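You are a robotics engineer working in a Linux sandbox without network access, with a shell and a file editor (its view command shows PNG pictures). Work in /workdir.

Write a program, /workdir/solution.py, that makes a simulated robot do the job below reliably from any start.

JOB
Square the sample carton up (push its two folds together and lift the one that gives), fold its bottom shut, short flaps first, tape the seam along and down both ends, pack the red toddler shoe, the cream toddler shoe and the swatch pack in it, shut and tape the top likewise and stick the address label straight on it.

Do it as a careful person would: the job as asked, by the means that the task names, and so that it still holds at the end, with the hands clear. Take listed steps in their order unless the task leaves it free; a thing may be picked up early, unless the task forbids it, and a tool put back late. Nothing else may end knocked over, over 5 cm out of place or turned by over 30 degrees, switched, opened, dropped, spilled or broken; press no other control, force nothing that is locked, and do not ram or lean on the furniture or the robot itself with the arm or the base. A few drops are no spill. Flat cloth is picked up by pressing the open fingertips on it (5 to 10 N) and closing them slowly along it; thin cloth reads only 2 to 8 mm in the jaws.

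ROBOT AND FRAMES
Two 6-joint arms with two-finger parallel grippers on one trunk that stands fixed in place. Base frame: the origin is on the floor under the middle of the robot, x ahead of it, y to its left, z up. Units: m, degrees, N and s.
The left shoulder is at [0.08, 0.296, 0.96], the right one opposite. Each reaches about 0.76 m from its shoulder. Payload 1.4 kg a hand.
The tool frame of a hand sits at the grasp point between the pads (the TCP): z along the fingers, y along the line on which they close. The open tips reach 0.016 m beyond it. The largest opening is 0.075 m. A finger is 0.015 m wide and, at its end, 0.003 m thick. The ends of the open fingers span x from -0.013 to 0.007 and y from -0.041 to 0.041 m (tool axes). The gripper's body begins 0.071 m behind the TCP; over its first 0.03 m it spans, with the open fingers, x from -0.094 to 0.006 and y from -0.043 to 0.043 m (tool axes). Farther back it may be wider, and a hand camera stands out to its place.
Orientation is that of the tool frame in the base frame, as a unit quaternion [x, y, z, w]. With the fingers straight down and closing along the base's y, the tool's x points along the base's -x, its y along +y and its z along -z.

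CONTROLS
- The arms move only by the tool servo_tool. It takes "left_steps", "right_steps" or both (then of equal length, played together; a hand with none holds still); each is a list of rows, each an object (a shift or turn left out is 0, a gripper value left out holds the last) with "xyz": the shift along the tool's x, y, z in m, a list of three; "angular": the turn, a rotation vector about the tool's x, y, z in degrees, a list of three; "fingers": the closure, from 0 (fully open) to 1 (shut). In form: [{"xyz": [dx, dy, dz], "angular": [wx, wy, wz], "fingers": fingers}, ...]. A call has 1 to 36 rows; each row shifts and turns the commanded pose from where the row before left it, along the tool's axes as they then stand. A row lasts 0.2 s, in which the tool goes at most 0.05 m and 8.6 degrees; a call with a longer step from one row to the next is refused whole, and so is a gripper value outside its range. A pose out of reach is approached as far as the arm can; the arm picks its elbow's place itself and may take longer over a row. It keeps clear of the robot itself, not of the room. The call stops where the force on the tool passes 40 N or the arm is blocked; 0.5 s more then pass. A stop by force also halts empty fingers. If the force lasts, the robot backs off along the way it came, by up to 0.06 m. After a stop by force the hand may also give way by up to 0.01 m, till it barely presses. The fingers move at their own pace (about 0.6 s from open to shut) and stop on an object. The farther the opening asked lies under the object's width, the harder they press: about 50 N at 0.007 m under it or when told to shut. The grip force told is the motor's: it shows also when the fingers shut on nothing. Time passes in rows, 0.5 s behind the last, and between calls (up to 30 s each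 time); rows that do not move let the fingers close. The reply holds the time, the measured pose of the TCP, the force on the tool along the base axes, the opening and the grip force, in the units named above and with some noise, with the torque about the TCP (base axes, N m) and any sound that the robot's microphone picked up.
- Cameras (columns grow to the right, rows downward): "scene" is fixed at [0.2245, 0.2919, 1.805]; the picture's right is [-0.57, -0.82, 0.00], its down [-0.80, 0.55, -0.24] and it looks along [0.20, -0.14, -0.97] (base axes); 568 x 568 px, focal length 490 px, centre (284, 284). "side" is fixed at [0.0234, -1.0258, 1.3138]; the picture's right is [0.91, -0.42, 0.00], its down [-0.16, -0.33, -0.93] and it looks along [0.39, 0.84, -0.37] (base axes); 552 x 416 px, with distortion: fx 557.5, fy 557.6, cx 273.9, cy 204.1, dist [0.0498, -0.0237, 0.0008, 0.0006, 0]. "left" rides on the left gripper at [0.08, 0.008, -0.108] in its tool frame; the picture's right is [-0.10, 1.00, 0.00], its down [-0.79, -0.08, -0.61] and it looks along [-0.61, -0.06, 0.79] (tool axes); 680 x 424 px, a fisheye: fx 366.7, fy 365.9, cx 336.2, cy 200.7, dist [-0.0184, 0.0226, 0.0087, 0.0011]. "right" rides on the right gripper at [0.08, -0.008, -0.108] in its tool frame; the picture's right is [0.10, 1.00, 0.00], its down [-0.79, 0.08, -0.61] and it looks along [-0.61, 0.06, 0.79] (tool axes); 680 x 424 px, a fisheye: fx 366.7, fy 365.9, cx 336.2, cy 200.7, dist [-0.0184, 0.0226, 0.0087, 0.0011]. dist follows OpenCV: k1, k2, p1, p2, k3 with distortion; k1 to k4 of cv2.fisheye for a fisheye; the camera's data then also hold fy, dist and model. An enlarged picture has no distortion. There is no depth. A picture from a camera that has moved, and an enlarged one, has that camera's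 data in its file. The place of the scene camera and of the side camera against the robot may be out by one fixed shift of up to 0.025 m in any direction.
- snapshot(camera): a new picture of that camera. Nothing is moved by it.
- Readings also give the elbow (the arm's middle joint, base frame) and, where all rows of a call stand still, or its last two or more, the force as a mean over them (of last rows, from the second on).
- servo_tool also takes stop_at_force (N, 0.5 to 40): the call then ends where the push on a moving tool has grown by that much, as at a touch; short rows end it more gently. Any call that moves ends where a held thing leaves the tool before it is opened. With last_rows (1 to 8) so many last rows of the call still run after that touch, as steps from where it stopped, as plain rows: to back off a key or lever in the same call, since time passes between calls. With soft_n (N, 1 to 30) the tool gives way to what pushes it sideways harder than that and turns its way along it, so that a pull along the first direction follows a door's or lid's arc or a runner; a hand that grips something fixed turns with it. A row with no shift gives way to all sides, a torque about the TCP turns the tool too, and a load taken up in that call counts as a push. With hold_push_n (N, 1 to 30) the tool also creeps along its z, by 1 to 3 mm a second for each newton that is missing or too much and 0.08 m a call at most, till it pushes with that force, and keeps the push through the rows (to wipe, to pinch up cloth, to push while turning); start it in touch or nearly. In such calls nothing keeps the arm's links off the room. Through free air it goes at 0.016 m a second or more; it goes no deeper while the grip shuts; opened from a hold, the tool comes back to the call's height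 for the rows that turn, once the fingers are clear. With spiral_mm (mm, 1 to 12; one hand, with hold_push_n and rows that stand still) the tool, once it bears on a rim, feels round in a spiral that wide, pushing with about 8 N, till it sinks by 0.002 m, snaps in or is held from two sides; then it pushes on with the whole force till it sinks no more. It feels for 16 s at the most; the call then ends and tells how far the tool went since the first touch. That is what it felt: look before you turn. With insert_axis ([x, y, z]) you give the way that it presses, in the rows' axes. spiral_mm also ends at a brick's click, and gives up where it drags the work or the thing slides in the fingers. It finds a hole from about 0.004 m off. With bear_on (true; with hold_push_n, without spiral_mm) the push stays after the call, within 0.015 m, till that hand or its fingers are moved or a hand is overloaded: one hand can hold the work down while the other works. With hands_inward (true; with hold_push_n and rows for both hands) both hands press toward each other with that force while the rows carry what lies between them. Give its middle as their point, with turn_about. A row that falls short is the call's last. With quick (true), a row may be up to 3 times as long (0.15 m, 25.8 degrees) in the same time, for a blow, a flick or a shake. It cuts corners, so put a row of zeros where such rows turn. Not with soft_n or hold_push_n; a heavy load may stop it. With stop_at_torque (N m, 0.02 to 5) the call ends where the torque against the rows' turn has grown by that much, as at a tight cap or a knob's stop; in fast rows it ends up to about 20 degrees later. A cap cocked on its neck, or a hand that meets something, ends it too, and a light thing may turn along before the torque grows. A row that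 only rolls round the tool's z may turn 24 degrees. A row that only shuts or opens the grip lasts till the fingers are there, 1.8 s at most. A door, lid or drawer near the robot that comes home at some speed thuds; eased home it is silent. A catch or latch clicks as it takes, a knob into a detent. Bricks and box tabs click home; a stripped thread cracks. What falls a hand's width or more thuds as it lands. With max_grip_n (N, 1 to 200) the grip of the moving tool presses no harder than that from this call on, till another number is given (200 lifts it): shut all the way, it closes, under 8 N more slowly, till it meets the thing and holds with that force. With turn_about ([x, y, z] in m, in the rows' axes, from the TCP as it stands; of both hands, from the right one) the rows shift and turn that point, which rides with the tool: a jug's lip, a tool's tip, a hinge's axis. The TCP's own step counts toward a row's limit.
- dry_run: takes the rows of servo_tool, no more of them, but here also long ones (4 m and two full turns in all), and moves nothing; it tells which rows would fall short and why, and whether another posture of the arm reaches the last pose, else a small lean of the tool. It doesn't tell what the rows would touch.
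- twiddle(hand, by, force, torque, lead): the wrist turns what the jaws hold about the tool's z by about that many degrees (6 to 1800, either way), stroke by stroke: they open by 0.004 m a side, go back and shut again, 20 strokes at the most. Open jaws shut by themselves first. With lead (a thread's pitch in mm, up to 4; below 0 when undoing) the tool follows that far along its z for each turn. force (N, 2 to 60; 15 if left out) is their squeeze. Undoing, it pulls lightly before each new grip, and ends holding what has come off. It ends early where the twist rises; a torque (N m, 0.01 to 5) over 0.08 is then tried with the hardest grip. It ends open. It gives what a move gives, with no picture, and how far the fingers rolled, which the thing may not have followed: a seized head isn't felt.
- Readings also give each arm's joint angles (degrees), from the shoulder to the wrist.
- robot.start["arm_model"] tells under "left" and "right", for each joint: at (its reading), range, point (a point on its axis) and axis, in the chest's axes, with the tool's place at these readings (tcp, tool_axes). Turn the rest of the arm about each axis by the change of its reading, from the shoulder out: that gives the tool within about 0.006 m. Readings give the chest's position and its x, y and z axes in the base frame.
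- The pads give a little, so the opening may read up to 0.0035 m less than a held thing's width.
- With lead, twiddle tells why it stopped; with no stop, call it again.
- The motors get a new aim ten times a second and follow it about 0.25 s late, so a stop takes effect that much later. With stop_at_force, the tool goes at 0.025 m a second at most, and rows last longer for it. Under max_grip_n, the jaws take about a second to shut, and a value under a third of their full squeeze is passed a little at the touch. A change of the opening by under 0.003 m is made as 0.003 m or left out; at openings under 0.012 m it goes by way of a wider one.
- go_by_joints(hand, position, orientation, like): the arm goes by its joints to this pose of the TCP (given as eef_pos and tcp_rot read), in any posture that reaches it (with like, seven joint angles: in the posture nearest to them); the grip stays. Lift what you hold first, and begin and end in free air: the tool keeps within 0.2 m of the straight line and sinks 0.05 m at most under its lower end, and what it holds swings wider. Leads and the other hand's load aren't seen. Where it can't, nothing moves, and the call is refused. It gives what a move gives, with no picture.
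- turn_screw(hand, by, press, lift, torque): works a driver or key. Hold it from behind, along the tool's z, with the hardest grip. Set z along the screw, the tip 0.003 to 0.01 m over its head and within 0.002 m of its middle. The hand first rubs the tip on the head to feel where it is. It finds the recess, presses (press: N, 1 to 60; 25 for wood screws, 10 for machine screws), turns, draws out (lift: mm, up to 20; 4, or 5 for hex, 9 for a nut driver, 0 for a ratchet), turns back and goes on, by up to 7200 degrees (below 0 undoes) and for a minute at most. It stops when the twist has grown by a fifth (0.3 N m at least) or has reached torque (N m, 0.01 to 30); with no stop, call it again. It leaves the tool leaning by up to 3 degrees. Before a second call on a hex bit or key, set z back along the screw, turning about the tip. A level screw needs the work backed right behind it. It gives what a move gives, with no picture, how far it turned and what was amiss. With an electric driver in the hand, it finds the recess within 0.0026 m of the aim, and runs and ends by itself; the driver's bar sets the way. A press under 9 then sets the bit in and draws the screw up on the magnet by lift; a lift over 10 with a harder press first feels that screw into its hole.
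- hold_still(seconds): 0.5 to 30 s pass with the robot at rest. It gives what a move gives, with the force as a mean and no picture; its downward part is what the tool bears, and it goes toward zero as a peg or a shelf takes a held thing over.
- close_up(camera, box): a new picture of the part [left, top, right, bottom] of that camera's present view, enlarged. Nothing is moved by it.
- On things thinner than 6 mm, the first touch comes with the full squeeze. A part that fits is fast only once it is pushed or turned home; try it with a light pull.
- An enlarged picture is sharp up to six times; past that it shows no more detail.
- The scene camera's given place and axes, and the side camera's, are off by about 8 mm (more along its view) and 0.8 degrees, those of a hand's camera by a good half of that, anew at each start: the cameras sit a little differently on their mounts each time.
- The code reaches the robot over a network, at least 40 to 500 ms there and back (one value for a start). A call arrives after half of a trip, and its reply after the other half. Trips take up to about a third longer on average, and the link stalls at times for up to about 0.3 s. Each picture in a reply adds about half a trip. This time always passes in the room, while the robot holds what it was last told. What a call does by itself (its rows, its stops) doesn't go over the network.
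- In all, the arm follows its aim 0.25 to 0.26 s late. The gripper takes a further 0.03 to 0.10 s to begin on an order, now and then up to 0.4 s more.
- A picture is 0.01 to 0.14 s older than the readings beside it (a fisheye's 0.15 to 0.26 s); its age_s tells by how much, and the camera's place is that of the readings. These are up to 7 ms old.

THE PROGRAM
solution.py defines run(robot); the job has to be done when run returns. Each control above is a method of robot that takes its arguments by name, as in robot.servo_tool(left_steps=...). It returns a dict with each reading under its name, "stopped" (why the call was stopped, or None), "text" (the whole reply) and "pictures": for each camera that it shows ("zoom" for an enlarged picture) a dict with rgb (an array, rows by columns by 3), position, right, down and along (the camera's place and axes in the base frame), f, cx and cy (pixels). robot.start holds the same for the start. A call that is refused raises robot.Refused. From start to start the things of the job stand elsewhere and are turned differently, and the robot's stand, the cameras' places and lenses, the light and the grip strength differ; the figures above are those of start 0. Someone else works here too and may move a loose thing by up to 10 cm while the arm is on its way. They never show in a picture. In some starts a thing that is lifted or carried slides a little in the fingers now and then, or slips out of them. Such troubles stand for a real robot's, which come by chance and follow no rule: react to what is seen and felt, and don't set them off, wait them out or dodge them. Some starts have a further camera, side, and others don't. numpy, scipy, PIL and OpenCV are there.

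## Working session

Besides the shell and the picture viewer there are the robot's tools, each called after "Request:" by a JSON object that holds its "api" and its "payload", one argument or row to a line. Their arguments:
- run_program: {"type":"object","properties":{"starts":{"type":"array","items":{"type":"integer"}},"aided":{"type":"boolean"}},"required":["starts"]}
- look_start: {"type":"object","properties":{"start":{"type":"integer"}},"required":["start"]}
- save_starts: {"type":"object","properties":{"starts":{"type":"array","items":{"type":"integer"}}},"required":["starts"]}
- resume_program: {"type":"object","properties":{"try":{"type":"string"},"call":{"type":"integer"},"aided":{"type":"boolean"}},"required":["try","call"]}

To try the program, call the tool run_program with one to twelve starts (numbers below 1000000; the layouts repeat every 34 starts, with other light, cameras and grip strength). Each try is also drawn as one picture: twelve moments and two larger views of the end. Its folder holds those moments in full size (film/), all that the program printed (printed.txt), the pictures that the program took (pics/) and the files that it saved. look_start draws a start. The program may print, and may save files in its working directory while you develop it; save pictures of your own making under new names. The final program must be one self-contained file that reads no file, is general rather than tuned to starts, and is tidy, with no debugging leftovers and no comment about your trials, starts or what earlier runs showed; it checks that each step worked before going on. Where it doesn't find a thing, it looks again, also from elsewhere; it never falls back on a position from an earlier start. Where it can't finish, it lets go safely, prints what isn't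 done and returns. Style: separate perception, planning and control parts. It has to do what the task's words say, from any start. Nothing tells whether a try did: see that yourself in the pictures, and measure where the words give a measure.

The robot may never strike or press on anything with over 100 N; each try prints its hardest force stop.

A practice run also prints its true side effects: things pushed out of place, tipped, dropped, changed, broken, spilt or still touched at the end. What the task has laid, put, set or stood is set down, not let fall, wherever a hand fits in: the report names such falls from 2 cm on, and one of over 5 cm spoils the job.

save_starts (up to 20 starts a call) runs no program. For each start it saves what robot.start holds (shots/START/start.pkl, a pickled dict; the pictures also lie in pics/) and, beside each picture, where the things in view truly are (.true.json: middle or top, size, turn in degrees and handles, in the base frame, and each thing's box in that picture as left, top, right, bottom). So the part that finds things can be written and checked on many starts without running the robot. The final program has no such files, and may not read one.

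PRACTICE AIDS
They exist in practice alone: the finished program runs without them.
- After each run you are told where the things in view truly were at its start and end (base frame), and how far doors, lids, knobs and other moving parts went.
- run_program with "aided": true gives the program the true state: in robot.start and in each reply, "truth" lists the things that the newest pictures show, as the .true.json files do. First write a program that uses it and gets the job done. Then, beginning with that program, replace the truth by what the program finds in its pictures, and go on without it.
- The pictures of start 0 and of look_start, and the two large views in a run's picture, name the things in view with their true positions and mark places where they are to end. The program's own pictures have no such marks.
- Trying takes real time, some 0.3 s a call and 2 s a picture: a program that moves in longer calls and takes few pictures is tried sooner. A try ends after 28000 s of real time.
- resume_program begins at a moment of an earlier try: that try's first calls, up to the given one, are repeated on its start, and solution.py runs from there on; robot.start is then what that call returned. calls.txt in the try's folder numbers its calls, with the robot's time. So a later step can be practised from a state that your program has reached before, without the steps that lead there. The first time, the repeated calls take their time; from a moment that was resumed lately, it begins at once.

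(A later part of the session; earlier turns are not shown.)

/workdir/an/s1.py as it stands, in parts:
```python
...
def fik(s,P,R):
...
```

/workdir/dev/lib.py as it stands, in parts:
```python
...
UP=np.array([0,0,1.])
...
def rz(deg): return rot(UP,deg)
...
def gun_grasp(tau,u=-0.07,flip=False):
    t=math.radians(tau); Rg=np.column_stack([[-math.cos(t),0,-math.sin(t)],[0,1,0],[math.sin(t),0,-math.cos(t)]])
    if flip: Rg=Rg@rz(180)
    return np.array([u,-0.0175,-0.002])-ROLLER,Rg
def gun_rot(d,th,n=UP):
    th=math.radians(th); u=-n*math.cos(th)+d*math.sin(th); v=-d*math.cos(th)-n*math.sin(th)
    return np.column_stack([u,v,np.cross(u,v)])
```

View /workdir/pics/a.png

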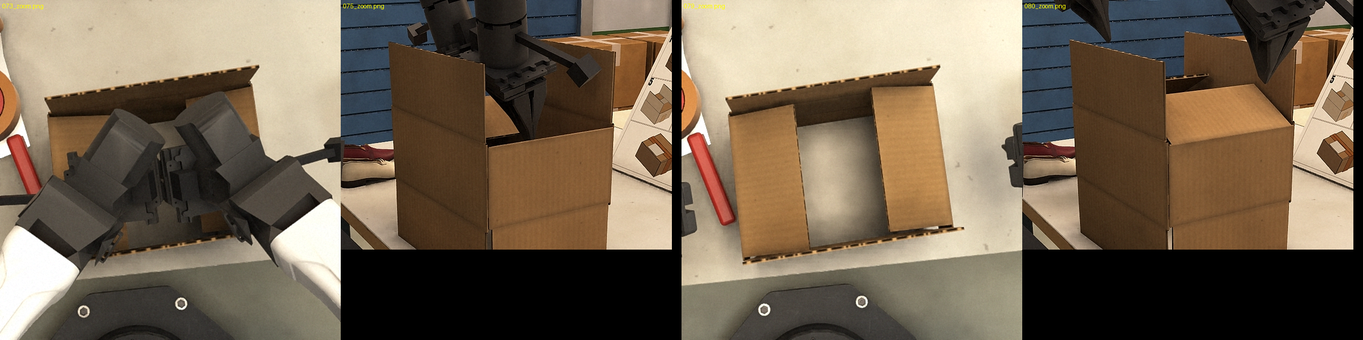

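```bash
cd /workdir && grep -E "held|rel|wait|^90" runs/012_start5/printed.txt | sed 's/|.* W/ W/' | cut -c1-30 | tr '\n' ';'; echo; cat > an/s4.py <<'EOF'
import sys; sys.path.insert(0,'an')
from s1 import *
TH=np.arange(-100,61,5)
def iv(ok):
    out=[];i=0
    while i<len(ok):
        if ok[i]:
            j=i
            while j+1<len(ok) and ok[j+1]: j+=1
            out.append(f'{TH[i]}:{TH[j]}'); i=j
        i+=1
    return ','.join(out) or '-'
def table(s,pg,Rg,c,psi):
    d=rz(psi)@[1,0,0]; Gs=np.array([gun_rot(d,t) for t in TH]); R=Gs@Rg; c=np.array(c)
    pts=np.array([c-d*.134-UP*.05,c-d*.134+UP*.012,c+UP*.012,c+d*.134+UP*.012,c+d*.134-UP*.06])
    q,m=fik(s,pts[:,None]+(Gs@pg)[None],np.broadcast_to(R,(5,)+R.shape))
    return ' | '.join(iv(x>2) for x in m)
if __name__=='__main__':
  for z in (.93,.849):
    print('z',z)
    for tau in (20,45):
        for c,psi in (((.42,-.05),90),((.42,-.05),120),((.42,-.05),150),((.42,.0),-10),((.40,.0),-25),((.40,.0),-45)):
            print('nat',tau,c,psi,table(1,*gun_grasp(tau,-.055),c+(z,),psi))
EOF
python3 an/s4.py
```

```text
rel n=1  W10 B[0 ? 0 ?] T[0 -0;wait n=2 W10 B[0 ? 0 ?] T[0 -0;90 n=4  W4 B[0 ? 0 0] T[0 ? 0 ;held n=5  W4 B[0 ? 0 0] T[0 ? ;rel n=6  W4 B[0 -0 0 ?] T[0 ? ;wait n=7 W4 B[0 -0 0 ?] T[0 ? ;wait n=8 W4 B[0 -0 0 ?] T[0 ? ;rel n=15  W2 B[0 0 0 ?] T[0 ? ;wait n=16 W2 B[0 0 0 ?] T[0 ? ;
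z 0.93
nat 20 (0.42, -0.05) 90 -85:-50 | -95:-50 | -85:-60 | -85:-65 | -70:-65
nat 20 (0.42, -0.05) 120 -90:-35 | -95:-40 | -90:-20 | -80:-10 | -70:0
nat 20 (0.42, -0.05) 150 - | - | - | - | -
nat 20 (0.42, 0.0) -10 - | 55:55 | -15:-10,20:60 | 5:60 | 0:60
nat 20 (0.4, 0.0) -25 0:60 | 20:60 | 15:60 | 20:60 | 15:60
nat 20 (0.4, 0.0) -45 - | - | - | - | -
nat 45 (0.42, -0.05) 90 -85:-45 | -90:-45 | -85:-65 | -85:-80 | -80:-80
nat 45 (0.42, -0.05) 120 -85:-30 | -90:-35 | -85:-20 | -75:-15 | -65:0
nat 45 (0.42, -0.05) 150 -90:-50 | -90:-60 | -70:-65 | - | -
nat 45 (0.42, 0.0) -10 -20:-5 | -5:-5 | 5:60 | 15:60 | 10:60
nat 45 (0.4, 0.0) -25 0:60 | 15:60 | 15:60 | 20:60 | 15:60
nat 45 (0.4, 0.0) -45 55:60 | - | 35:60 | 35:60 | 30:60
z 0.849
nat 20 (0.42, -0.05) 90 -75:-50 | -80:-50 | -70:-60 | -70:-65 | -
nat 20 (0.42, -0.05) 120 -85:-30 | -90:-35 | -80:-10 | -70:5 | -65:15
nat 20 (0.42, -0.05) 150 - | - | - | - | -
nat 20 (0.42, 0.0) -10 -50:-45 | -45:-45 | -25:-10,20:60 | 0:60 | -5:60
nat 20 (0.4, 0.0) -25 -20:60 | -5:60 | 0:60 | 15:60 | 10:60
nat 20 (0.4, 0.0) -45 50:60 | - | - | - | -
nat 45 (0.42, -0.05) 90 -75:-45 | -80:-45 | -75:-65 | -80:-80 | -
nat 45 (0.42, -0.05) 120 -80:-25 | -85:-30 | -75:-15 | -60:0 | -50:10
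nat 45 (0.42, -0.05) 150 -90:-45 | -90:-50 | -80:-45 | - | -70:-30
nat 45 (0.42, 0.0) -10 -30:-5 | -20:-5 | -5:55 | 10:60 | 5:60
nat 45 (0.4, 0.0) -25 -15:40 | -5:55 | 0:60 | 15:60 | 10:60
nat 45 (0.4, 0.0) -45 10:60 | 35:60 | 20:60 | 25:60 | 20:60
```

```bash
cd /workdir; ls; cat b.sh; cat dev/lib.py
```

```text
__pycache__
an
b.sh
dev
last.sh
mont.py
pics
plot.py
runs
shots
solution.py
start0
v.sh
#!/bin/bash
cd /workdir; (cat dev/lib.py "$@"; echo "_RES='$RES'.split()"; cat dev/rec.py) > solution.py && python3 -m py_compile solution.py
import numpy as np, json, math, re
from scipy.spatial.transform import Rotation as Rot
np.set_printoptions(precision=4, suppress=True, linewidth=160)
TABLE=0.74
UP=np.array([0,0,1.])
def unit(v):
    v=np.array(v,float); return v/np.linalg.norm(v)
def rot(axis,deg): return Rot.from_rotvec(unit(axis)*np.radians(deg)).as_matrix()
def rz(deg): return rot(UP,deg)
DOWN=np.diag([-1.,1,-1])
def frame(z,y=None,x=None):
    z=unit(z)
    if y is not None:
        y=np.array(y,float); y=unit(y-z*(y@z)); x=np.cross(y,z)
    else:
        x=np.array(x,float); x=unit(x-z*(x@z)); y=np.cross(z,x)
    return np.column_stack([x,y,z])
def proj(p, P):
    d=np.array(P)-np.array(p['position'])
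    x,y,z=d@np.array(p['right']),d@np.array(p['down']),d@np.array(p['along'])
    return p['cx']+p['f']*x/z, p['cy']+p.get('fy',p['f'])*y/z
# ---- kinematics
SIDE={'left':1,'right':-1}
LIM=np.array([[-148,173],[-88,118],[2,175],[-88,88],[2,178],[-118,118.]])
L1,L2,A2,L3=0.264,0.25224,13.76,0.0739
TIP=np.array([0.0441,0,0.1664])
def fk_points(h,q):
    s=SIDE[h]; B=np.array([0.06,0.3*s,0.96]); H=rz(-s*q[0])
    e=lambda a: H@np.array([math.sin(math.radians(a)),0,math.cos(math.radians(a))])
    j2=B+H@np.array([0.02,0,0]); j3=j2+L1*e(q[1]); j4=j3+L2*e(q[1]+q[2]-A2)
    pitch=q[1]+q[2]+q[3]; w=j4+L3*e(pitch)
    R=H@rot([0,1,0],pitch)@rot([1,0,0],-s*(q[4]-90))@rz(-s*q[5])
    return j2,j3,j4,w,w+R@TIP,R
def fk(h,q):
    return fk_points(h,q)[4:]
def ik(h,p,R):
    s=SIDE[h]; w=np.array(p)-R@TIP-np.array([0.06,0.3*s,0.96])
    head=math.degrees(math.atan2(w[1],w[0])); M=rz(-head)@R
    z=M[:,2]; side=math.degrees(math.asin(np.clip(-z[1],-1,1)))
    pitch=math.degrees(math.atan2(z[0],z[2]))
    if pitch<-45: pitch+=360
    N=(rot([0,1,0],pitch)@rot([1,0,0],side)).T@M
    roll=math.degrees(math.atan2(N[1,0],N[0,0]))
    r=math.hypot(w[0],w[1])-0.02-L3*math.sin(math.radians(pitch)); v=w[2]-L3*math.cos(math.radians(pitch))
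    d=math.hypot(r,v); c=(d*d-L1*L1-L2*L2)/(2*L1*L2)
    if abs(c)>1: return None
    b=math.acos(c); q2=math.degrees(math.atan2(r,v)-math.atan2(L2*math.sin(b),L1+L2*math.cos(b)))
    q3=math.degrees(b)+A2
    return np.array([-s*head,q2,q3,pitch-q2-q3,90-s*side,-s*roll])
def margin(h,p,R):
    q=ik(h,p,R)
    if q is None: return -99
    m=np.minimum(q-LIM[:,0],LIM[:,1]-q); m[2]=min(m[2],q[2]-A2-10)
    return m.min()
# ---- motion
HANDS=('left','right')
DEAD=np.array([0.33,0.9,0.85,0.85,0.8,0.85])
KP=np.radians([80,80,80,10,10,10.])
def jac(h,q):
    p,R=fk(h,q); J=np.zeros((6,6))
    for j in range(6):
        p2,R2=fk(h,q+np.eye(6)[j]*0.01); J[:3,j]=(p2-p)/np.radians(.01); J[3:,j]=Rot.from_matrix(R2@R.T).as_rotvec()/np.radians(.01)
    return J
def slerp(R0,R1,t): return R0@Rot.from_rotvec(Rot.from_matrix(R0.T@R1).as_rotvec()*t).as_matrix()
def angle(R0,R1): return np.degrees(Rot.from_matrix(R0.T@R1).magnitude())
class Bot:
    def __init__(s,robot):
        s.robot=robot; s.r=robot.start; s.cams=dict(robot.start.get('pictures',{})); s.T={}; s.n=0
        if 'time' not in s.r: s.wait(0.5)
        s.note(s.r)
        s.cmd={h:s.pose(h) for h in HANDS}; s.des=dict(s.cmd); s.sg={h:np.zeros(6) for h in HANDS}
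        s.P={h:np.ones(6)*9 for h in HANDS}; s.push={h:np.zeros(3) for h in HANDS}; s.at={h:np.zeros(3) for h in HANDS}; s.load={h:None for h in HANDS}
    def note(s,r):
        if 'time' in r: s.r=r
        s.fresh=set()
        for t in r.get('truth',[]):
            n=t['name']
            if n=='toddler shoe': n='red shoe' if t['size'][2]<0.0445 else 'cream shoe'
            n=n.replace('sample carton ',''); s.T[n]=t; s.fresh.add(n)
    def pose(s,h): return np.array(s.r[h+'_eef_pos']),Rot.from_quat(s.r[h+'_tcp_rot']).as_matrix()
    def q(s,h): return np.delete(np.array(s.r[h+'_joint angles']),2)
    def F(s,h): return np.array(s.r[h+'_contact_force'])
    def tau(s,h): return jac(h,s.q(h)).T@np.r_[s.F(h),s.r[h+'_wrist_torque']]
    def lean(s,h,q,R,push):
        W=np.r_[push,np.cross(R@s.at[h],push)]
        if s.load[h] is not None:
            f=UP*s.load[h][0]; W+=np.r_[f,np.cross(R@s.load[h][1],f)]
        return jac(h,q).T@W/KP if W.any() else np.zeros(6)
    def move(s,left=None,right=None,v=0.03,w=6,free=True,joint=False,**kw):
        """each hand: list of waypoints (p,R[,fingers[,push]]) or a single one"""
        ways={h:([x] if isinstance(x,tuple) else list(x)) for h,x in (('left',left),('right',right)) if x is not None}
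        n=max(len(x) for x in ways.values())
        for h in ways: ways[h]+= [ways[h][-1]]*(n-len(ways[h]))
        path={h:[(*s.des[h],None,s.push[h])] for h in ways}
        for i in range(n):
            k=1; seg={}
            for h in ways:
                wp=tuple(ways[h][i])+(None,None); c=path[h][-1]
                seg[h]=(c[0] if wp[0] is None else np.array(wp[0],float),c[1] if wp[1] is None else wp[1],wp[2],c[3] if wp[3] is None else np.array(wp[3],float))
                k=max(k,math.ceil(np.linalg.norm(seg[h][0]-c[0])/v-1e-6),math.ceil(angle(c[1],seg[h][1])/w-1e-6))
                if joint: k=max(k,math.ceil(np.abs(ik(h,*seg[h][:2])-ik(h,*c[:2])).max()/w))
            for h in ways:
                p,R,g,f=seg[h]; p0,R0,_,f0=path[h][-1]
                for j in range(1,k+1):
                    t=j/k
                    if joint: pp,RR=fk(h,ik(h,p0,R0)*(1-t)+t*ik(h,p,R))
                    else:
                        RR=slerp(R0,R,t); pp=(p0+R0@s.at[h])*(1-t)+(p+R@s.at[h])*t-RR@s.at[h]
                    path[h].append((pp,RR,g,f0+(f-f0)*t))
        C={h:[] for h in ways}
        for h in ways:
            Q=[]
            for p,R,g,f in path[h]:
                q=ik(h,p,R)
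                if q is None: raise RuntimeError(f'unreachable {h} {p}')
                Q.append(q)
            Q=np.array(Q); bad=np.maximum(LIM[:,0]+1-Q[1:],Q[1:]-LIM[:,1]+1).max(0)
            if bad.max()>0: print('   ! limit',h,np.round(bad.clip(0),1))
            qp=s.q(h); sg=s.sg[h].copy()
            for i in range(len(Q)):
                p,R,g,f=path[h][i]; d=Q[max(i,1)]-(qp if free else Q[max(i,1)-1])
                mv=np.abs(d)>(0.12 if free else 0.03); sg=np.where(mv,np.sign(d),sg)
                if i>0: qp=np.where(mv,Q[i],qp)
                qc=np.clip((qp if free else Q[i])+DEAD*sg+s.lean(h,Q[i],R,f),LIM[:,0]+.3,LIM[:,1]-.3)
                C[h].append((fk(h,qc),qc,path[h][i],sg,qp if free else Q[i]))
        rows={h:[] for h in ways}; info={h:[] for h in ways}; cur={h:s.cmd[h] for h in ways}
        for i in range(len(C[next(iter(ways))])):
            k=max(max(1,math.ceil(np.linalg.norm(C[h][i][0][0]-cur[h][0])/0.049),math.ceil(angle(C[h][i][0][1],cur[h][1])/8.5)) for h in ways)
            for h in ways:
                (p1,R1),(p0,R0)=C[h][i][0],cur[h]
                for j in range(1,k+1):
                    p,R=p0+(p1-p0)*j/k,slerp(R0,R1,j/k); pc,Rc=cur[h]
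                    row={'xyz':[float(x) for x in Rc.T@(p-pc)],'angular':[float(x) for x in np.degrees(Rot.from_matrix(Rc.T@R).as_rotvec())]}
                    if C[h][i][2][2] is not None: row['fingers']=float(C[h][i][2][2])
                    rows[h].append(row); cur[h]=(p,R); info[h].append(((p,R),)+C[h][i][1:])
        if not kw.get('stop_at_force'):
            for h in ways: rows[h]+=[{'xyz':[0,0,0]}]; info[h]+=info[h][-1:]
        N=len(next(iter(rows.values())))
        for a in range(0,N,36):
            r=s.robot.servo_tool(**{h+'_steps':rows[h][a:a+36] for h in ways},**kw); s.note(r); s.n+=1
            extra=[l for l in r['text'].split('\n') if not l.startswith(('left_','right_','time','chest','stops so')) and 'joints allow' not in l]
            if extra or r['stopped']: print('   !',s.n,[e[:(60 if 'as much as was asked' in e else 300)] for e in extra] or r['stopped'])
            for h in ways:
                last=info[h][min(a+35,N-1)]
                if r['stopped']:
                    pts=[s.cmd[h]]+[x[0] for x in info[h][a:a+36]]; pm=s.pose(h)[0]; best=None
                    m=re.search(r'row (\d+)',r['stopped']); top=int(m.group(1)) if m else len(pts)-1
                    for i in range(max(0,top-4),min(top,len(pts)-1)):
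                        d=pts[i+1][0]-pts[i][0]; t=np.clip((pm-pts[i][0])@d/(d@d+1e-12),0,1); e=np.linalg.norm(pts[i][0]+t*d-pm)
                        if best is None or e<=best[0]: best=(e,i,t)
                    _,i,t=best; s.cmd[h]=(pts[i][0]+t*(pts[i+1][0]-pts[i][0]),slerp(pts[i][1],pts[i+1][1],t))
                    s.des[h]=(pm,info[h][a+i][2][1]); s.sg[h]=info[h][a+i][3]; s.P[h]+=4
                    continue
                s.cmd[h]=last[0]; s.des[h]=last[2][:2]; s.push[h]=last[2][3]; s.sg[h]=last[3]; s.P[h]+=0.25
                if any(l.startswith(h+' hand out of reach') for l in extra) or 'hold_push_n' in kw or 'soft_n' in kw:
                    s.cmd[h]=s.des[h]=s.pose(h); s.P[h]+=9; r['stopped']=r['stopped'] or 'short'
                elif free and a+36>=N:
                    if free==2: s.P[h]+=3
                    K=s.P[h]/(s.P[h]+1); s.P[h]*=1-K; s.cmd[h]=fk(h,last[1]+K*np.clip(s.q(h)-last[4],-2.5,2.5))
            if r['stopped']: return r
        return r
    def by(s,h,d,g=None,push=None,**kw):
        return s.move(**{h:(s.des[h][0]+np.array(d),None,g,push)},**kw)
    def grip(s,h,g,**kw):
        r=s.robot.servo_tool(**{h+'_steps':[{'fingers':g}]},**kw); s.note(r); s.n+=1; return r
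    def settle(s,*hands,n=2,tol=0.002):
        for i in range(n):
            hs=[h for h in hands if np.linalg.norm(s.pose(h)[0]-s.des[h][0])>tol]
            if hs: s.move(**{h:(None,None) for h in hs},free=2)
    def wait(s,t):
        s.note(s.robot.hold_still(seconds=t)); s.n+=1
    def show(s,tag='',hands=HANDS):
        o=f'{tag} n={s.n}'
        for h in hands:
            p,R=s.pose(h); pc,Rc=s.des[h]
            o+=f' |{h[0]} {np.round(p,3)} e={np.round((p-pc)*1000).astype(int)} a={angle(R,Rc):.1f} F={np.round(s.F(h)).astype(int)} w={s.r[h+"_grip_width"]*1000:.0f}'
        print(o,s.ang())
    def ang(s):
        ks=['right wall']+[a+' '+b+' flap' for b in('bottom','top') for a in ('left','right','front','back')]
        wall=[f'{abs(o-s.T[k]["now"]):.0f}' for k,o in (('right wall',0),('left wall',0),('back wall',180)) if k in s.fresh]+['?']
        v=[f'{s.T[k]["now"]+0:.0f}' if k in s.fresh else '?' for k in ks[1:]]
        return f'W{wall[0]} B['+' '.join(v[:4])+'] T['+' '.join(v[4:])+']'
    def snap(s,cam):
        r=s.robot.snapshot(camera=cam); s.note(r); s.n+=1; s.cams[cam]=r['pictures'][cam]; return s.cams[cam]
    def zoom(s,cam,P,rad):
        if cam not in s.cams: s.snap(cam)
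        c=s.cams[cam]; u,v=proj(c,P); d=(np.array(P)-np.array(c['position']))@np.array(c['along']); r=c['f']*rad/d
        H,W=c['rgb'].shape[:2]; rx=min(r*W/H,W/2); r=min(r,H/2)
        u=np.clip(u,rx,W-rx); v=np.clip(v,r,H-r)
        r=s.robot.close_up(camera=cam,box=[int(u-rx),int(v-r),int(u+rx),int(v+r)]); s.note(r); s.n+=1
        return r['pictures']['zoom']
    def look(s,P,rad=0.25):
        s.zoom('scene',P,rad); s.zoom('side',P,rad*0.8)
def flat_frame(b):
    t=b.T['inside']; a=t['yaw']; ex=rz(a)@[1,0,0]; ey=np.cross(UP,ex)
    o=np.array(t['top'])+0.0445*ey; o[2]=TABLE
    return o,ex,ey
def carton(b):
    """true frame of the front wall: origin, X (left->right), Y (bottom->top), Z (front->back), wall angle"""
    th=[abs(o-b.T[k]['now']) for k,o in (('right wall',0),('left wall',0),('back wall',180)) if k in b.fresh]
    def fit(t):
        c,s=math.cos(math.radians(t)),math.sin(math.radians(t)); u=np.array([c,0,s]); n=np.array([-s,0,c]); A=[];B=[]
        L=np.array([-.12,0,.0018]); Rr=np.array([.12,0,.0018]); Y=np.array([0,1.,0])
        mid={'front':np.zeros(3),'left':L+.085*u+.0018*n,'right':Rr+.085*u-.0018*n,'back':.17*u+[0,0,.0036]}
        for k,m in mid.items():
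            if k+' wall' in b.fresh: A.append(m);B.append(b.T[k+' wall']['centre'])
            for e,sg in (('bottom',-1),('top',1)):
                if f'{k} {e} flap' in b.fresh: A.append(m+Y*sg*(.0505 if k in('front','back') else .0468));B.append(b.T[f'{k} {e} flap']['pivot'])
        if 'inside' in b.fresh: A.append(np.array([0,-.0445,.0865]));B.append(b.T['inside']['top'])
        A=np.array(A);B=np.array(B); R,e=Rot.align_vectors(B-B.mean(0),A-A.mean(0)); R=R.as_matrix()
        return e,B.mean(0)-R@A.mean(0),R,t
    e,o,R,t=min((fit(t) for t in (th[:1] or range(2,178,2))),key=lambda x:x[0])
    return o,R[:,0],R[:,1],R[:,2],t
ROLLER=np.array([0.141,-0.050,0])
def gun_grasp(tau,u=-0.07,flip=False):
    t=math.radians(tau); Rg=np.column_stack([[-math.cos(t),0,-math.sin(t)],[0,1,0],[math.sin(t),0,-math.cos(t)]])
    if flip: Rg=Rg@rz(180)
    return np.array([u,-0.0175,-0.002])-ROLLER,Rg
def gun_rot(d,th,n=UP):
    th=math.radians(th); u=-n*math.cos(th)+d*math.sin(th); v=-d*math.cos(th)-n*math.sin(th)
    return np.column_stack([u,v,np.cross(u,v)])
```

```bash
cd /workdir; cat dev/e7a.py; cat dev/e8a.py; cat dev/rec.py; cat dev/e6a.py; cat v.sh last.sh
```

```text
import os
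START=int(os.getcwd().split('start')[-1]) if 'start' in os.getcwd() else 0
END=np.array([0,0,0.016])
def tip(p,R,g=1,f=None,at=END): return (np.array(p)-R@at,R,g,f)
def cs(a): return math.cos(math.radians(a)),math.sin(math.radians(a))
def square(b,over=158,L0=24):
    o,ex,ey=flat_frame(b)
    R0=rot(ex,10)@frame(-UP,y=-ex); lean=lambda a: rot(ey,a)@R0
    b.at['left']=b.at['right']=END
    at=lambda h: b.pose(h)[0]+b.pose(h)[1]@b.at[h]
    rt=lambda p,l,f=None: tip(p,lean(l),1,f,b.at['right']); lt=lambda p,l,f=None: tip(p,lean(-l),1,f)
    pl=o-ex*(0.12+0.012); pr=o+ex*(0.29+0.016)
    b.move(left=lt(pl+UP*0.14,0),right=rt(pr+UP*0.14,0))
    b.move(left=lt(pl+UP*0.015,0),right=rt(pr+UP*0.015,0),v=0.02)
    b.move(left=lt(pl,0,-UP*2),right=rt(pr,0,-UP*2),v=0.005,free=False)
    pl=o-ex*0.115; pr=o+ex*0.298
    b.move(left=lt(pl,L0,ex*6-UP*2),right=rt(pr,0,-ex*6-UP*2),v=0.005,free=False); b.show()
    pl=pl+ex*((at('left')-pl)@ex); d=ex*((at('right')-pr)@ex); pr=pr+d; o=o+d
    b.move(left=[lt(pl,L0,ex*10-UP*2)]*2,right=[rt(pr,0,-ex*10),rt(pr+UP*.02,0,-ex*10+UP*2)],v=.005,free=False)
    for f in (16,20,24,28):
        if b.T['left wall']['now']>5: break
        b.move(left=(None,None,1,ex*f-UP*2),right=(None,None,1,-ex*f+UP*1),free=False); b.show(f)
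    def way(a,f,lr,ll,dz=-.004):
        c,s=cs(a); sh=ex*0.12*np.clip((a-55)/35,0,1)*(dz>0)
        F=(ex+UP*.17*s/(.24+.17*c))*f
        return lt(pl+sh+(UP*.015+ex*.015*c/s if a>=55 and dz>0 else 0),ll,F),rt(o+sh+ex*(.126+.17*c)+UP*(dz+.17*s),lr,-F)
    def go(*st):
        w=[way(*x) for x in st]; b.move(left=[x[0] for x in w],right=[x[1] for x in w],v=0.012,free=False); b.show(st[-1][0])
    go((14,max(f,20),0,L0),(20,17,0,L0),(30,12,0,L0)); go((42,7,0,L0),(55,3,0,L0),(70,2,0,L0),(80,1.5,0,L0))
    go((60,0,0,L0),(40,0,0,L0),(25,0,0,L0),(15,0,0,L0))
    b.at['right']=np.array([0,0.008,-.016]); c,s=cs(20); fold=o+ex*(.126+.17*c)+UP*(.006+.17*s)
    b.move(right=[(b.des['right'][0]+ex*.015,None),rt(fold+ex*.012,0)],left=lt(pl-ex*.006,L0),v=.01,free=False); b.show('low')
    z=.007; o=o-ex*.004
    go((22,3,0,L0,z),(35,2.5,0,L0,z),(48,2,0,L0,z),(55,1.5,-5,L0,z))
    go((65,1.5,-12,L0,z),(78,1.5,-22,28,z),(90,1.5,-32,35,z)); go((97,1.5,-35,38,z))
    b.look(o+ex*0.12+UP*.08,0.27)
    top=at('right'); c0,s0=cs(95)
    def arc(a,lr,pre):
        c,s=cs(a); return rt(top+.17*(ex*(c-c0)+UP*(s-s0)),lr,-(ex*c+UP*s)*pre+(UP*c-ex*s)*1.1)
    b.move(right=arc(95,-35,3),free=False); b.show('top')
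    b.move(left=[lt(pl+ex*.09+UP*.04,38,UP*0),lt(pl-ex*.06+UP*.13,20)],v=.02,free=False); b.show('left out')
    b.move(right=[arc(110,-35,2),arc(125,-30,1.5)],v=.012,free=False); b.show(125)
    b.move(right=[arc(140,-20,1)],v=.012,free=False); b.show(140)
    b.move(right=[arc(150,-15,.5)],v=.012,free=False); b.show(150)
    b.look(o+ex*0.12+UP*.08,0.27)
    b.move(right=[arc(x,-15,0) for x in (140,125,110)],v=.015,free=False); b.by('right',UP*.07+ex*.03,push=UP*0); b.show('rel')
def tumble(b,c,X,to,f=11,p0=113,p1=200,top=0.915,ln=42):
    Y=np.cross(UP,X); b.at['left']=b.at['right']=END
    def both(*st,**kw):
        b.move(**{h:[tip(c-X*s*(.125+gap),rot(X,180-ph)@rot(Y,-s*ln)@frame(-UP,y=-X),1,X*s*ff) for c,ph,gap,ff in st] for h,s in SIDE.items()},**kw)
    both((c+UP*.13,p0+25,.06,0)); both((c,p0,.02,0),v=.02); b.show('beside')
    both((c,p0,0,0),(c,p0,0,f/2),(c,p0,0,f),v=.007,free=False); b.show('squeeze'); b.look(c,.27)
    mid=lambda t,z:np.r_[(c+(to-c)*t)[:2],z]
    for st in ((c+UP*.02,p0,0,f),(mid(0,top-.02),p0,0,f),(mid(.5,top),p0+30,0,f),(mid(.75,top),p0+50,0,f),(mid(1,top),p1-15,0,f),(mid(1,to[2]+.02),p1,0,f)):
        both(st,v=.015,w=5,free=False); b.show(st[1]); cshow(b); b.zoom('side',to,.22)
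    both((to-UP*.004,p1,0,f),v=.005,free=False); b.show('down')
    both((to,p1,0,0),(to,p1,.04,0),(to+UP*.03,p1-20,.08,0),v=.012,free=False); b.show('free')
def part2(robot):
    b=Bot(robot); square(b)
    b.by('left',[0,.03,.07]); b.show('up'); b.wait(1); b.show('rest')
    o,X,Y,Z,t=carton(b); c,s=cs(t); X=unit(X*[1,1,0])
    tumble(b,o+.085*(X*c+Z*s),X,np.array([.41,-.06,.876])); print(carton(b)); b.look([.41,-.06,.876],.27)
    return b
def cshow(b):
    o,X,Y,Z,t=carton(b); c,s=cs(t); print('      centre',(o+.085*(X*c+Z*s)).round(3),'X',X.round(2),'Y',Y.round(2))
def box(b):
    o,X,Y,Z,t=carton(b); c,s=cs(t); X=unit(X*[1,1,0]); return o+.085*(X*c+Z*s)+Z*.0018,X,np.cross(UP,X)
def shorts(b,c,X,Y,zh,over=(90,120,140)):
    def wp(s,a,r=.055,off=.006):
        ca,sa=cs(a); I=X*s; u=UP*ca+I*sa; n=UP*sa-I*ca; cl,sl=cs(np.interp(a,[0,135],[42,15]))
        return tip(np.r_[c[:2],zh]-I*.12+u*r+n*off,frame(-UP*cl+I*sl+Y*.15,x=-I),at=np.array([.005,0,.016]))
    def both(aa,**kw): b.move(**{h:[wp(s,*a) for a in aa] for h,s in SIDE.items()},**kw)
    both([(0,.06,.06)],joint=True); both([(0,.055,.02)]); b.show('beside'); last=0
    for o in over:
        both([(a,) for a in np.linspace(last,o,7)],v=.012,free=False); b.show(o); last=o
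    b.look(np.r_[c[:2],zh],.2)
    both([(110,),(90,),(90,.04,.04),(30,.09,.04),(0,.07,.06)],v=.015,free=False); b.show('rel'); b.wait(2); b.show('wait',[])
def part3(robot):
    b=part2(robot); c,X,Y=box(b); shorts(b,c,X,Y,.9226)
    return b
import sys as _sys; _out=_sys.stdout
import pickle as _pk, cv2 as _cv
class _Rec:
    def __init__(s,robot,res):
        s._r=robot; s.Refused=robot.Refused; s._f=open('log.pkl','wb'); s._old=[]; s.calls=0
        if res:
            with open('/workdir/'+res[0]+'/log.pkl','rb') as f: s._old=[_pk.load(f) for i in range(int(res[1])+1)]
            _sys.stdout=open('/dev/null','w'); first=s._old.pop(0); s.start=s._code(first[2],False)
        else: s.start=robot.start; first=('start',{},s._code(robot.start,True))
        _pk.dump(first,s._f)
    @staticmethod
    def _code(r,enc):
        f=(lambda a:_cv.imencode('.png',np.asarray(a,np.uint8))[1]) if enc else (lambda a:_cv.imdecode(a,1))
        return {**r,'pictures':{k:{**p,'rgb':f(p['rgb'])} for k,p in r.get('pictures',{}).items()}}
    def __getattr__(s,name):
        def call(**kw):
            if s._old:
                e=s._old.pop(0); assert e[0]==name,(s.calls,e[0],name)
                if not s._old: _sys.stdout=_out; print('==== live from call',s.calls+1)
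                r=s._code(e[2],False)
            else:
                r=getattr(s._r,name)(**kw); e=(name,kw,s._code(r,True))
            s.calls+=1; s.truth=r.get('truth'); _pk.dump(e,s._f); s._f.flush(); return r
        return call
_run=run
def run(robot): _run(_Rec(robot,_RES))
def gshow(b,tag):
    p,R=b.pose('left'); G=R@b.Rg.T; o=p-G@b.pg
    s=''
    if 'red tape gun' in b.fresh:
        t=b.T['red tape gun']; c=o-G@ROLLER; hd=c+G@[-0.0935,-0.0175,0]
        s=f"dc={np.round((np.array(t['centre'])-c)*1000)} dh={np.round((np.array(t['handles'][0])-hd)*1000)} tilt {t['tilt']} vs {np.degrees(np.arccos(G[2,2])):.0f} yaw {t['yaw']}"
    b.show(tag,['left']); print('      roller',o.round(3),s,'tq',np.round(b.r['left_wrist_torque'],2),[n for n in b.fresh if 'tape' in n and 'gun' not in n])
def part1(robot):
    b=Bot(robot); t=b.T['red tape gun']; G=rz(t['yaw']); o=np.array(t['centre'])+G@ROLLER
    b.pg,b.Rg=pg,Rg=gun_grasp(20,-0.058); p=o+G@pg; R=G@Rg
    Rr=rot([0,1,0],-10)@DOWN
    b.move(left=(p+UP*.1,R,0.4),right=([.48,-.25,.85],Rr,1)); b.move(left=(p+UP*.04,R,0.4),right=([.48,-.25,.78],Rr,1),v=.02)
    b.move(right=([.48,-.25,.765],Rr,1,-UP*8),v=.005,free=False)
    b.move(left=(p,R,0.4),v=.01); b.show('at')
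    b.grip('left',1); b.wait(.5); gshow(b,'grip')
    b.move(left=(p+UP*.06,R),v=.01,free=False); gshow(b,'lift'); b.wait(1); gshow(b,'lift')
    b.snap('left'); b.look(o,0.2)
    b.move(left=(p+UP*.2,R),v=.02); gshow(b,'high')
    b.d=d=rz(-13)@[1,0,0]; b.p0=p0=np.array([0.385,0.04,0.752+.012])
    b.at['left']=-Rg.T@pg
    def gp(s,z,th,*a):
        G=gun_rot(d,th); return (p0+d*s+UP*z+G@pg,G@Rg,1)+a
    b.gp=gp
    b.move(left=gp(0,.09,10),joint=True); gshow(b,'over')
    b.move(left=gp(0,.02,0),v=.015); gshow(b,'near'); b.look(p0+UP*.05,.12)
    return b
#!/bin/bash
# v.sh cols scale [first [count]] : montage of the last run's pictures -> pics/a.png
cd /workdir; d=$(./last.sh); python3 mont.py pics/a.png $1 $2 $(ls $d/pics/*.png | grep -v /000_ | tail -n +${3:-1} | head -${4:-40})
#!/bin/bash
ls -d /workdir/runs/* | sort -t/ -k4 -n | tail -${1:-1}
```

View /workdir/start0/pics/000_side.png

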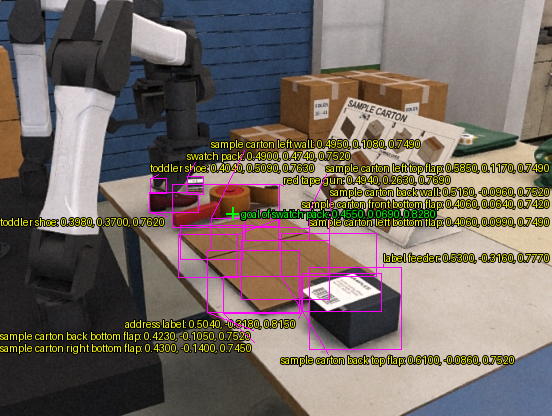

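```bash
cd /workdir; ls runs/023_start5 runs/023_start5/film runs/023_start5/pics; cat runs/023_start5/printed.txt | tail -20; python3 - <<'E'
import json,glob
t=json.load(open(glob.glob('shots/5/pics/*scene.true.json')[0]))
for x in (t if isinstance(t,list) else t.get('things',t)): print(json.dumps(x)[:420])
E
```

```text
runs/023_start5:
calls.txt
film
film.png
log.pkl
pics
printed.txt
solution.py

runs/023_start5/film:
00_60s.png
01_66s.png
02_73s.png
03_73s.png
04_80s.png
05_86s.png
06_91s.png
07_96s.png
08_104s.png
09_104s.png
10_125s.png
11_125s.png

runs/023_start5/pics:
065_zoom.json
065_zoom.png
073_zoom.json
073_zoom.png
075_zoom.json
075_zoom.png
079_zoom.json
079_zoom.png
080_zoom.json
080_zoom.png
==== live from call 48
beside n=50 |l [0.392 0.089 0.992] e=[-3  0 -1] a=0.4 F=[-2  0 -1] w=0 |r [ 0.402 -0.204  0.994] e=[-1  1  1] a=0.6 F=[ 3 -1  1] w=0 W88 B[0 0 0 0] T[0 0 1 ?]
90 n=51 |l [0.403 0.023 0.957] e=[ 5 14 12] a=2.8 F=[-3  5  2] w=0 |r [ 0.406 -0.137  0.955] e=[  4 -12  10] a=2.8 F=[ 0 -3  5] w=0 W88 B[68 69 -0 -0] T[0 0 ? 1]
120 n=52 |l [0.403 0.018 0.932] e=[ 6  7 15] a=2.3 F=[1 3 5] w=0 |r [ 0.406 -0.133  0.927] e=[ 5 -5 10] a=1.9 F=[ 0 -3  5] w=0 W88 B[100 101 -0 -1] T[0 0 ? 2]
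140 n=53 |l [0.406 0.021 0.918] e=[ 8 -1 18] a=2.5 F=[1 0 5] w=0 |r [ 0.409 -0.136  0.912] e=[ 7  1 11] a=2.6 F=[1 0 3] w=0 W88 B[117 119 -0 -1] T[0 0 ? 2]
rel n=56 |l [0.396 0.128 1.008] e=[2 0 1] a=0.4 F=[ 3 -1  1] w=0 |r [ 0.402 -0.245  1.007] e=[-3  0 -1] a=0.7 F=[-1  2  0] w=0 W88 B[63 64 -0 -1] T[0 0 ? ?]
wait n=57 W88 B[63 64 -0 -1] T[0 0 ? ?]
wait n=60 W88 B[63 64 -0 -1] T[0 0 ? ?]
{"name": "sample carton", "centre": [0.483, -0.041, 0.742], "size": [0.24, 0.101, 0.004], "yaw": -91.0, "tilt": 0, "foot_top_z": [0.74, 0.743]}
{"name": "toddler shoe", "centre": [0.395, 0.424, 0.762], "size": [0.141, 0.05, 0.044], "yaw": 2.0, "tilt": 0, "foot_top_z": [0.74, 0.784], "box": [99, 319, 113, 357]}
{"name": "sample carton inside", "top": [0.439, -0.04, 0.828], "size": [0.228, 0.158], "yaw": -91.0}
{"name": "toddler shoe", "centre": [0.384, 0.321, 0.763], "size": [0.141, 0.05, 0.045], "yaw": 11.0, "tilt": 0, "foot_top_z": [0.74, 0.785]}
{"name": "swatch pack", "centre": [0.578, 0.352, 0.752], "size": [0.075, 0.046, 0.025], "yaw": 60.0, "tilt": 0, "foot_top_z": [0.74, 0.765], "box": [115, 259, 151, 286]}
{"name": "address label", "centre": [0.439, -0.43, 0.815], "size": [0.076, 0.114, 0.0], "yaw": -91.0, "tilt": 0, "foot_top_z": [0.814, 0.816], "box": [427, 260, 464, 309]}
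{"name": "label feeder", "centre": [0.465, -0.43, 0.777], "size": [0.12, 0.118, 0.075], "yaw": -91.0, "tilt": 0, "foot_top_z": [0.74, 0.815], "box": [408, 249, 470, 300]}
{"name": "red tape gun", "centre": [0.502, 0.148, 0.769], "size": [0.307, 0.125, 0.058], "yaw": 9.0, "tilt": 0, "foot_top_z": [0.74, 0.798], "handles": [[0.412, 0.117, 0.769]], "box": [182, 226, 238, 347]}
{"name": "sample carton left bottom flap", "centre": [0.394, -0.003, 0.749], "handles": [[0.359, -0.03, 0.75]], "moves": "turns", "axis": [-0.02, -1.0, 0.03], "pivot": [0.437, -0.004, 0.749], "now": 0.0, "shut_open": [90.0, 0.0], "box": [243, 305, 310, 345]}
{"name": "sample carton right bottom flap", "centre": [0.388, -0.243, 0.745], "handles": [[0.354, -0.215, 0.744]], "moves": "turns", "axis": [0.02, 1.0, -0.03], "pivot": [0.431, -0.245, 0.745], "now": -0.0, "shut_open": [90.0, 0.0]}
{"name": "sample carton back bottom flap", "centre": [0.385, -0.208, 0.752], "handles": [[0.35, -0.246, 0.752]], "moves": "turns", "axis": [-0.02, -1.0, 0.0], "pivot": [0.428, -0.209, 0.752], "now": 0.0, "shut_open": [90.0, 0.0], "box": [309, 298, 403, 340]}
{"name": "sample carton front bottom flap", "centre": [0.389, -0.038, 0.742], "handles": [[0.356, 0.001, 0.742]], "moves": "turns", "axis": [0.02, 1.0, 0.0], "pivot": [0.433, -0.039, 0.742], "now": 0.0, "shut_open": [90.0, 0.0], "box": [246, 307, 328, 347]}
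{"name": "sample carton left wall", "centre": [0.484, -0.006, 0.749], "moves": "turns", "axis": [-1.0, 0.02, 0.0], "pivot": [0.482, -0.091, 0.75], "now": 2.0, "shut_open": [90.0, 0.0], "box": [239, 270, 307, 313]}
{"name": "sample carton right wall", "centre": [0.478, -0.246, 0.745], "moves": "turns", "axis": [-1.0, 0.02, 0.0], "pivot": [0.48, -0.161, 0.743], "now": 2.0, "shut_open": [90.0, 0.0]}
{"name": "sample carton back wall", "centre": [0.479, -0.211, 0.752], "moves": "turns", "axis": [-1.0, 0.02, 0.0], "pivot": [0.476, -0.331, 0.75], "now": 178.0, "shut_open": [90.0, 0.0], "box": [303, 259, 400, 307]}
{"name": "sample carton left top flap", "centre": [0.574, -0.008, 0.749], "handles": [[0.609, -0.009, 0.749]], "moves": "turns", "axis": [0.02, 1.0, -0.03], "pivot": [0.531, -0.007, 0.749], "now": 0.0, "shut_open": [90.0, 0.0], "box": [237, 238, 302, 277]}
```

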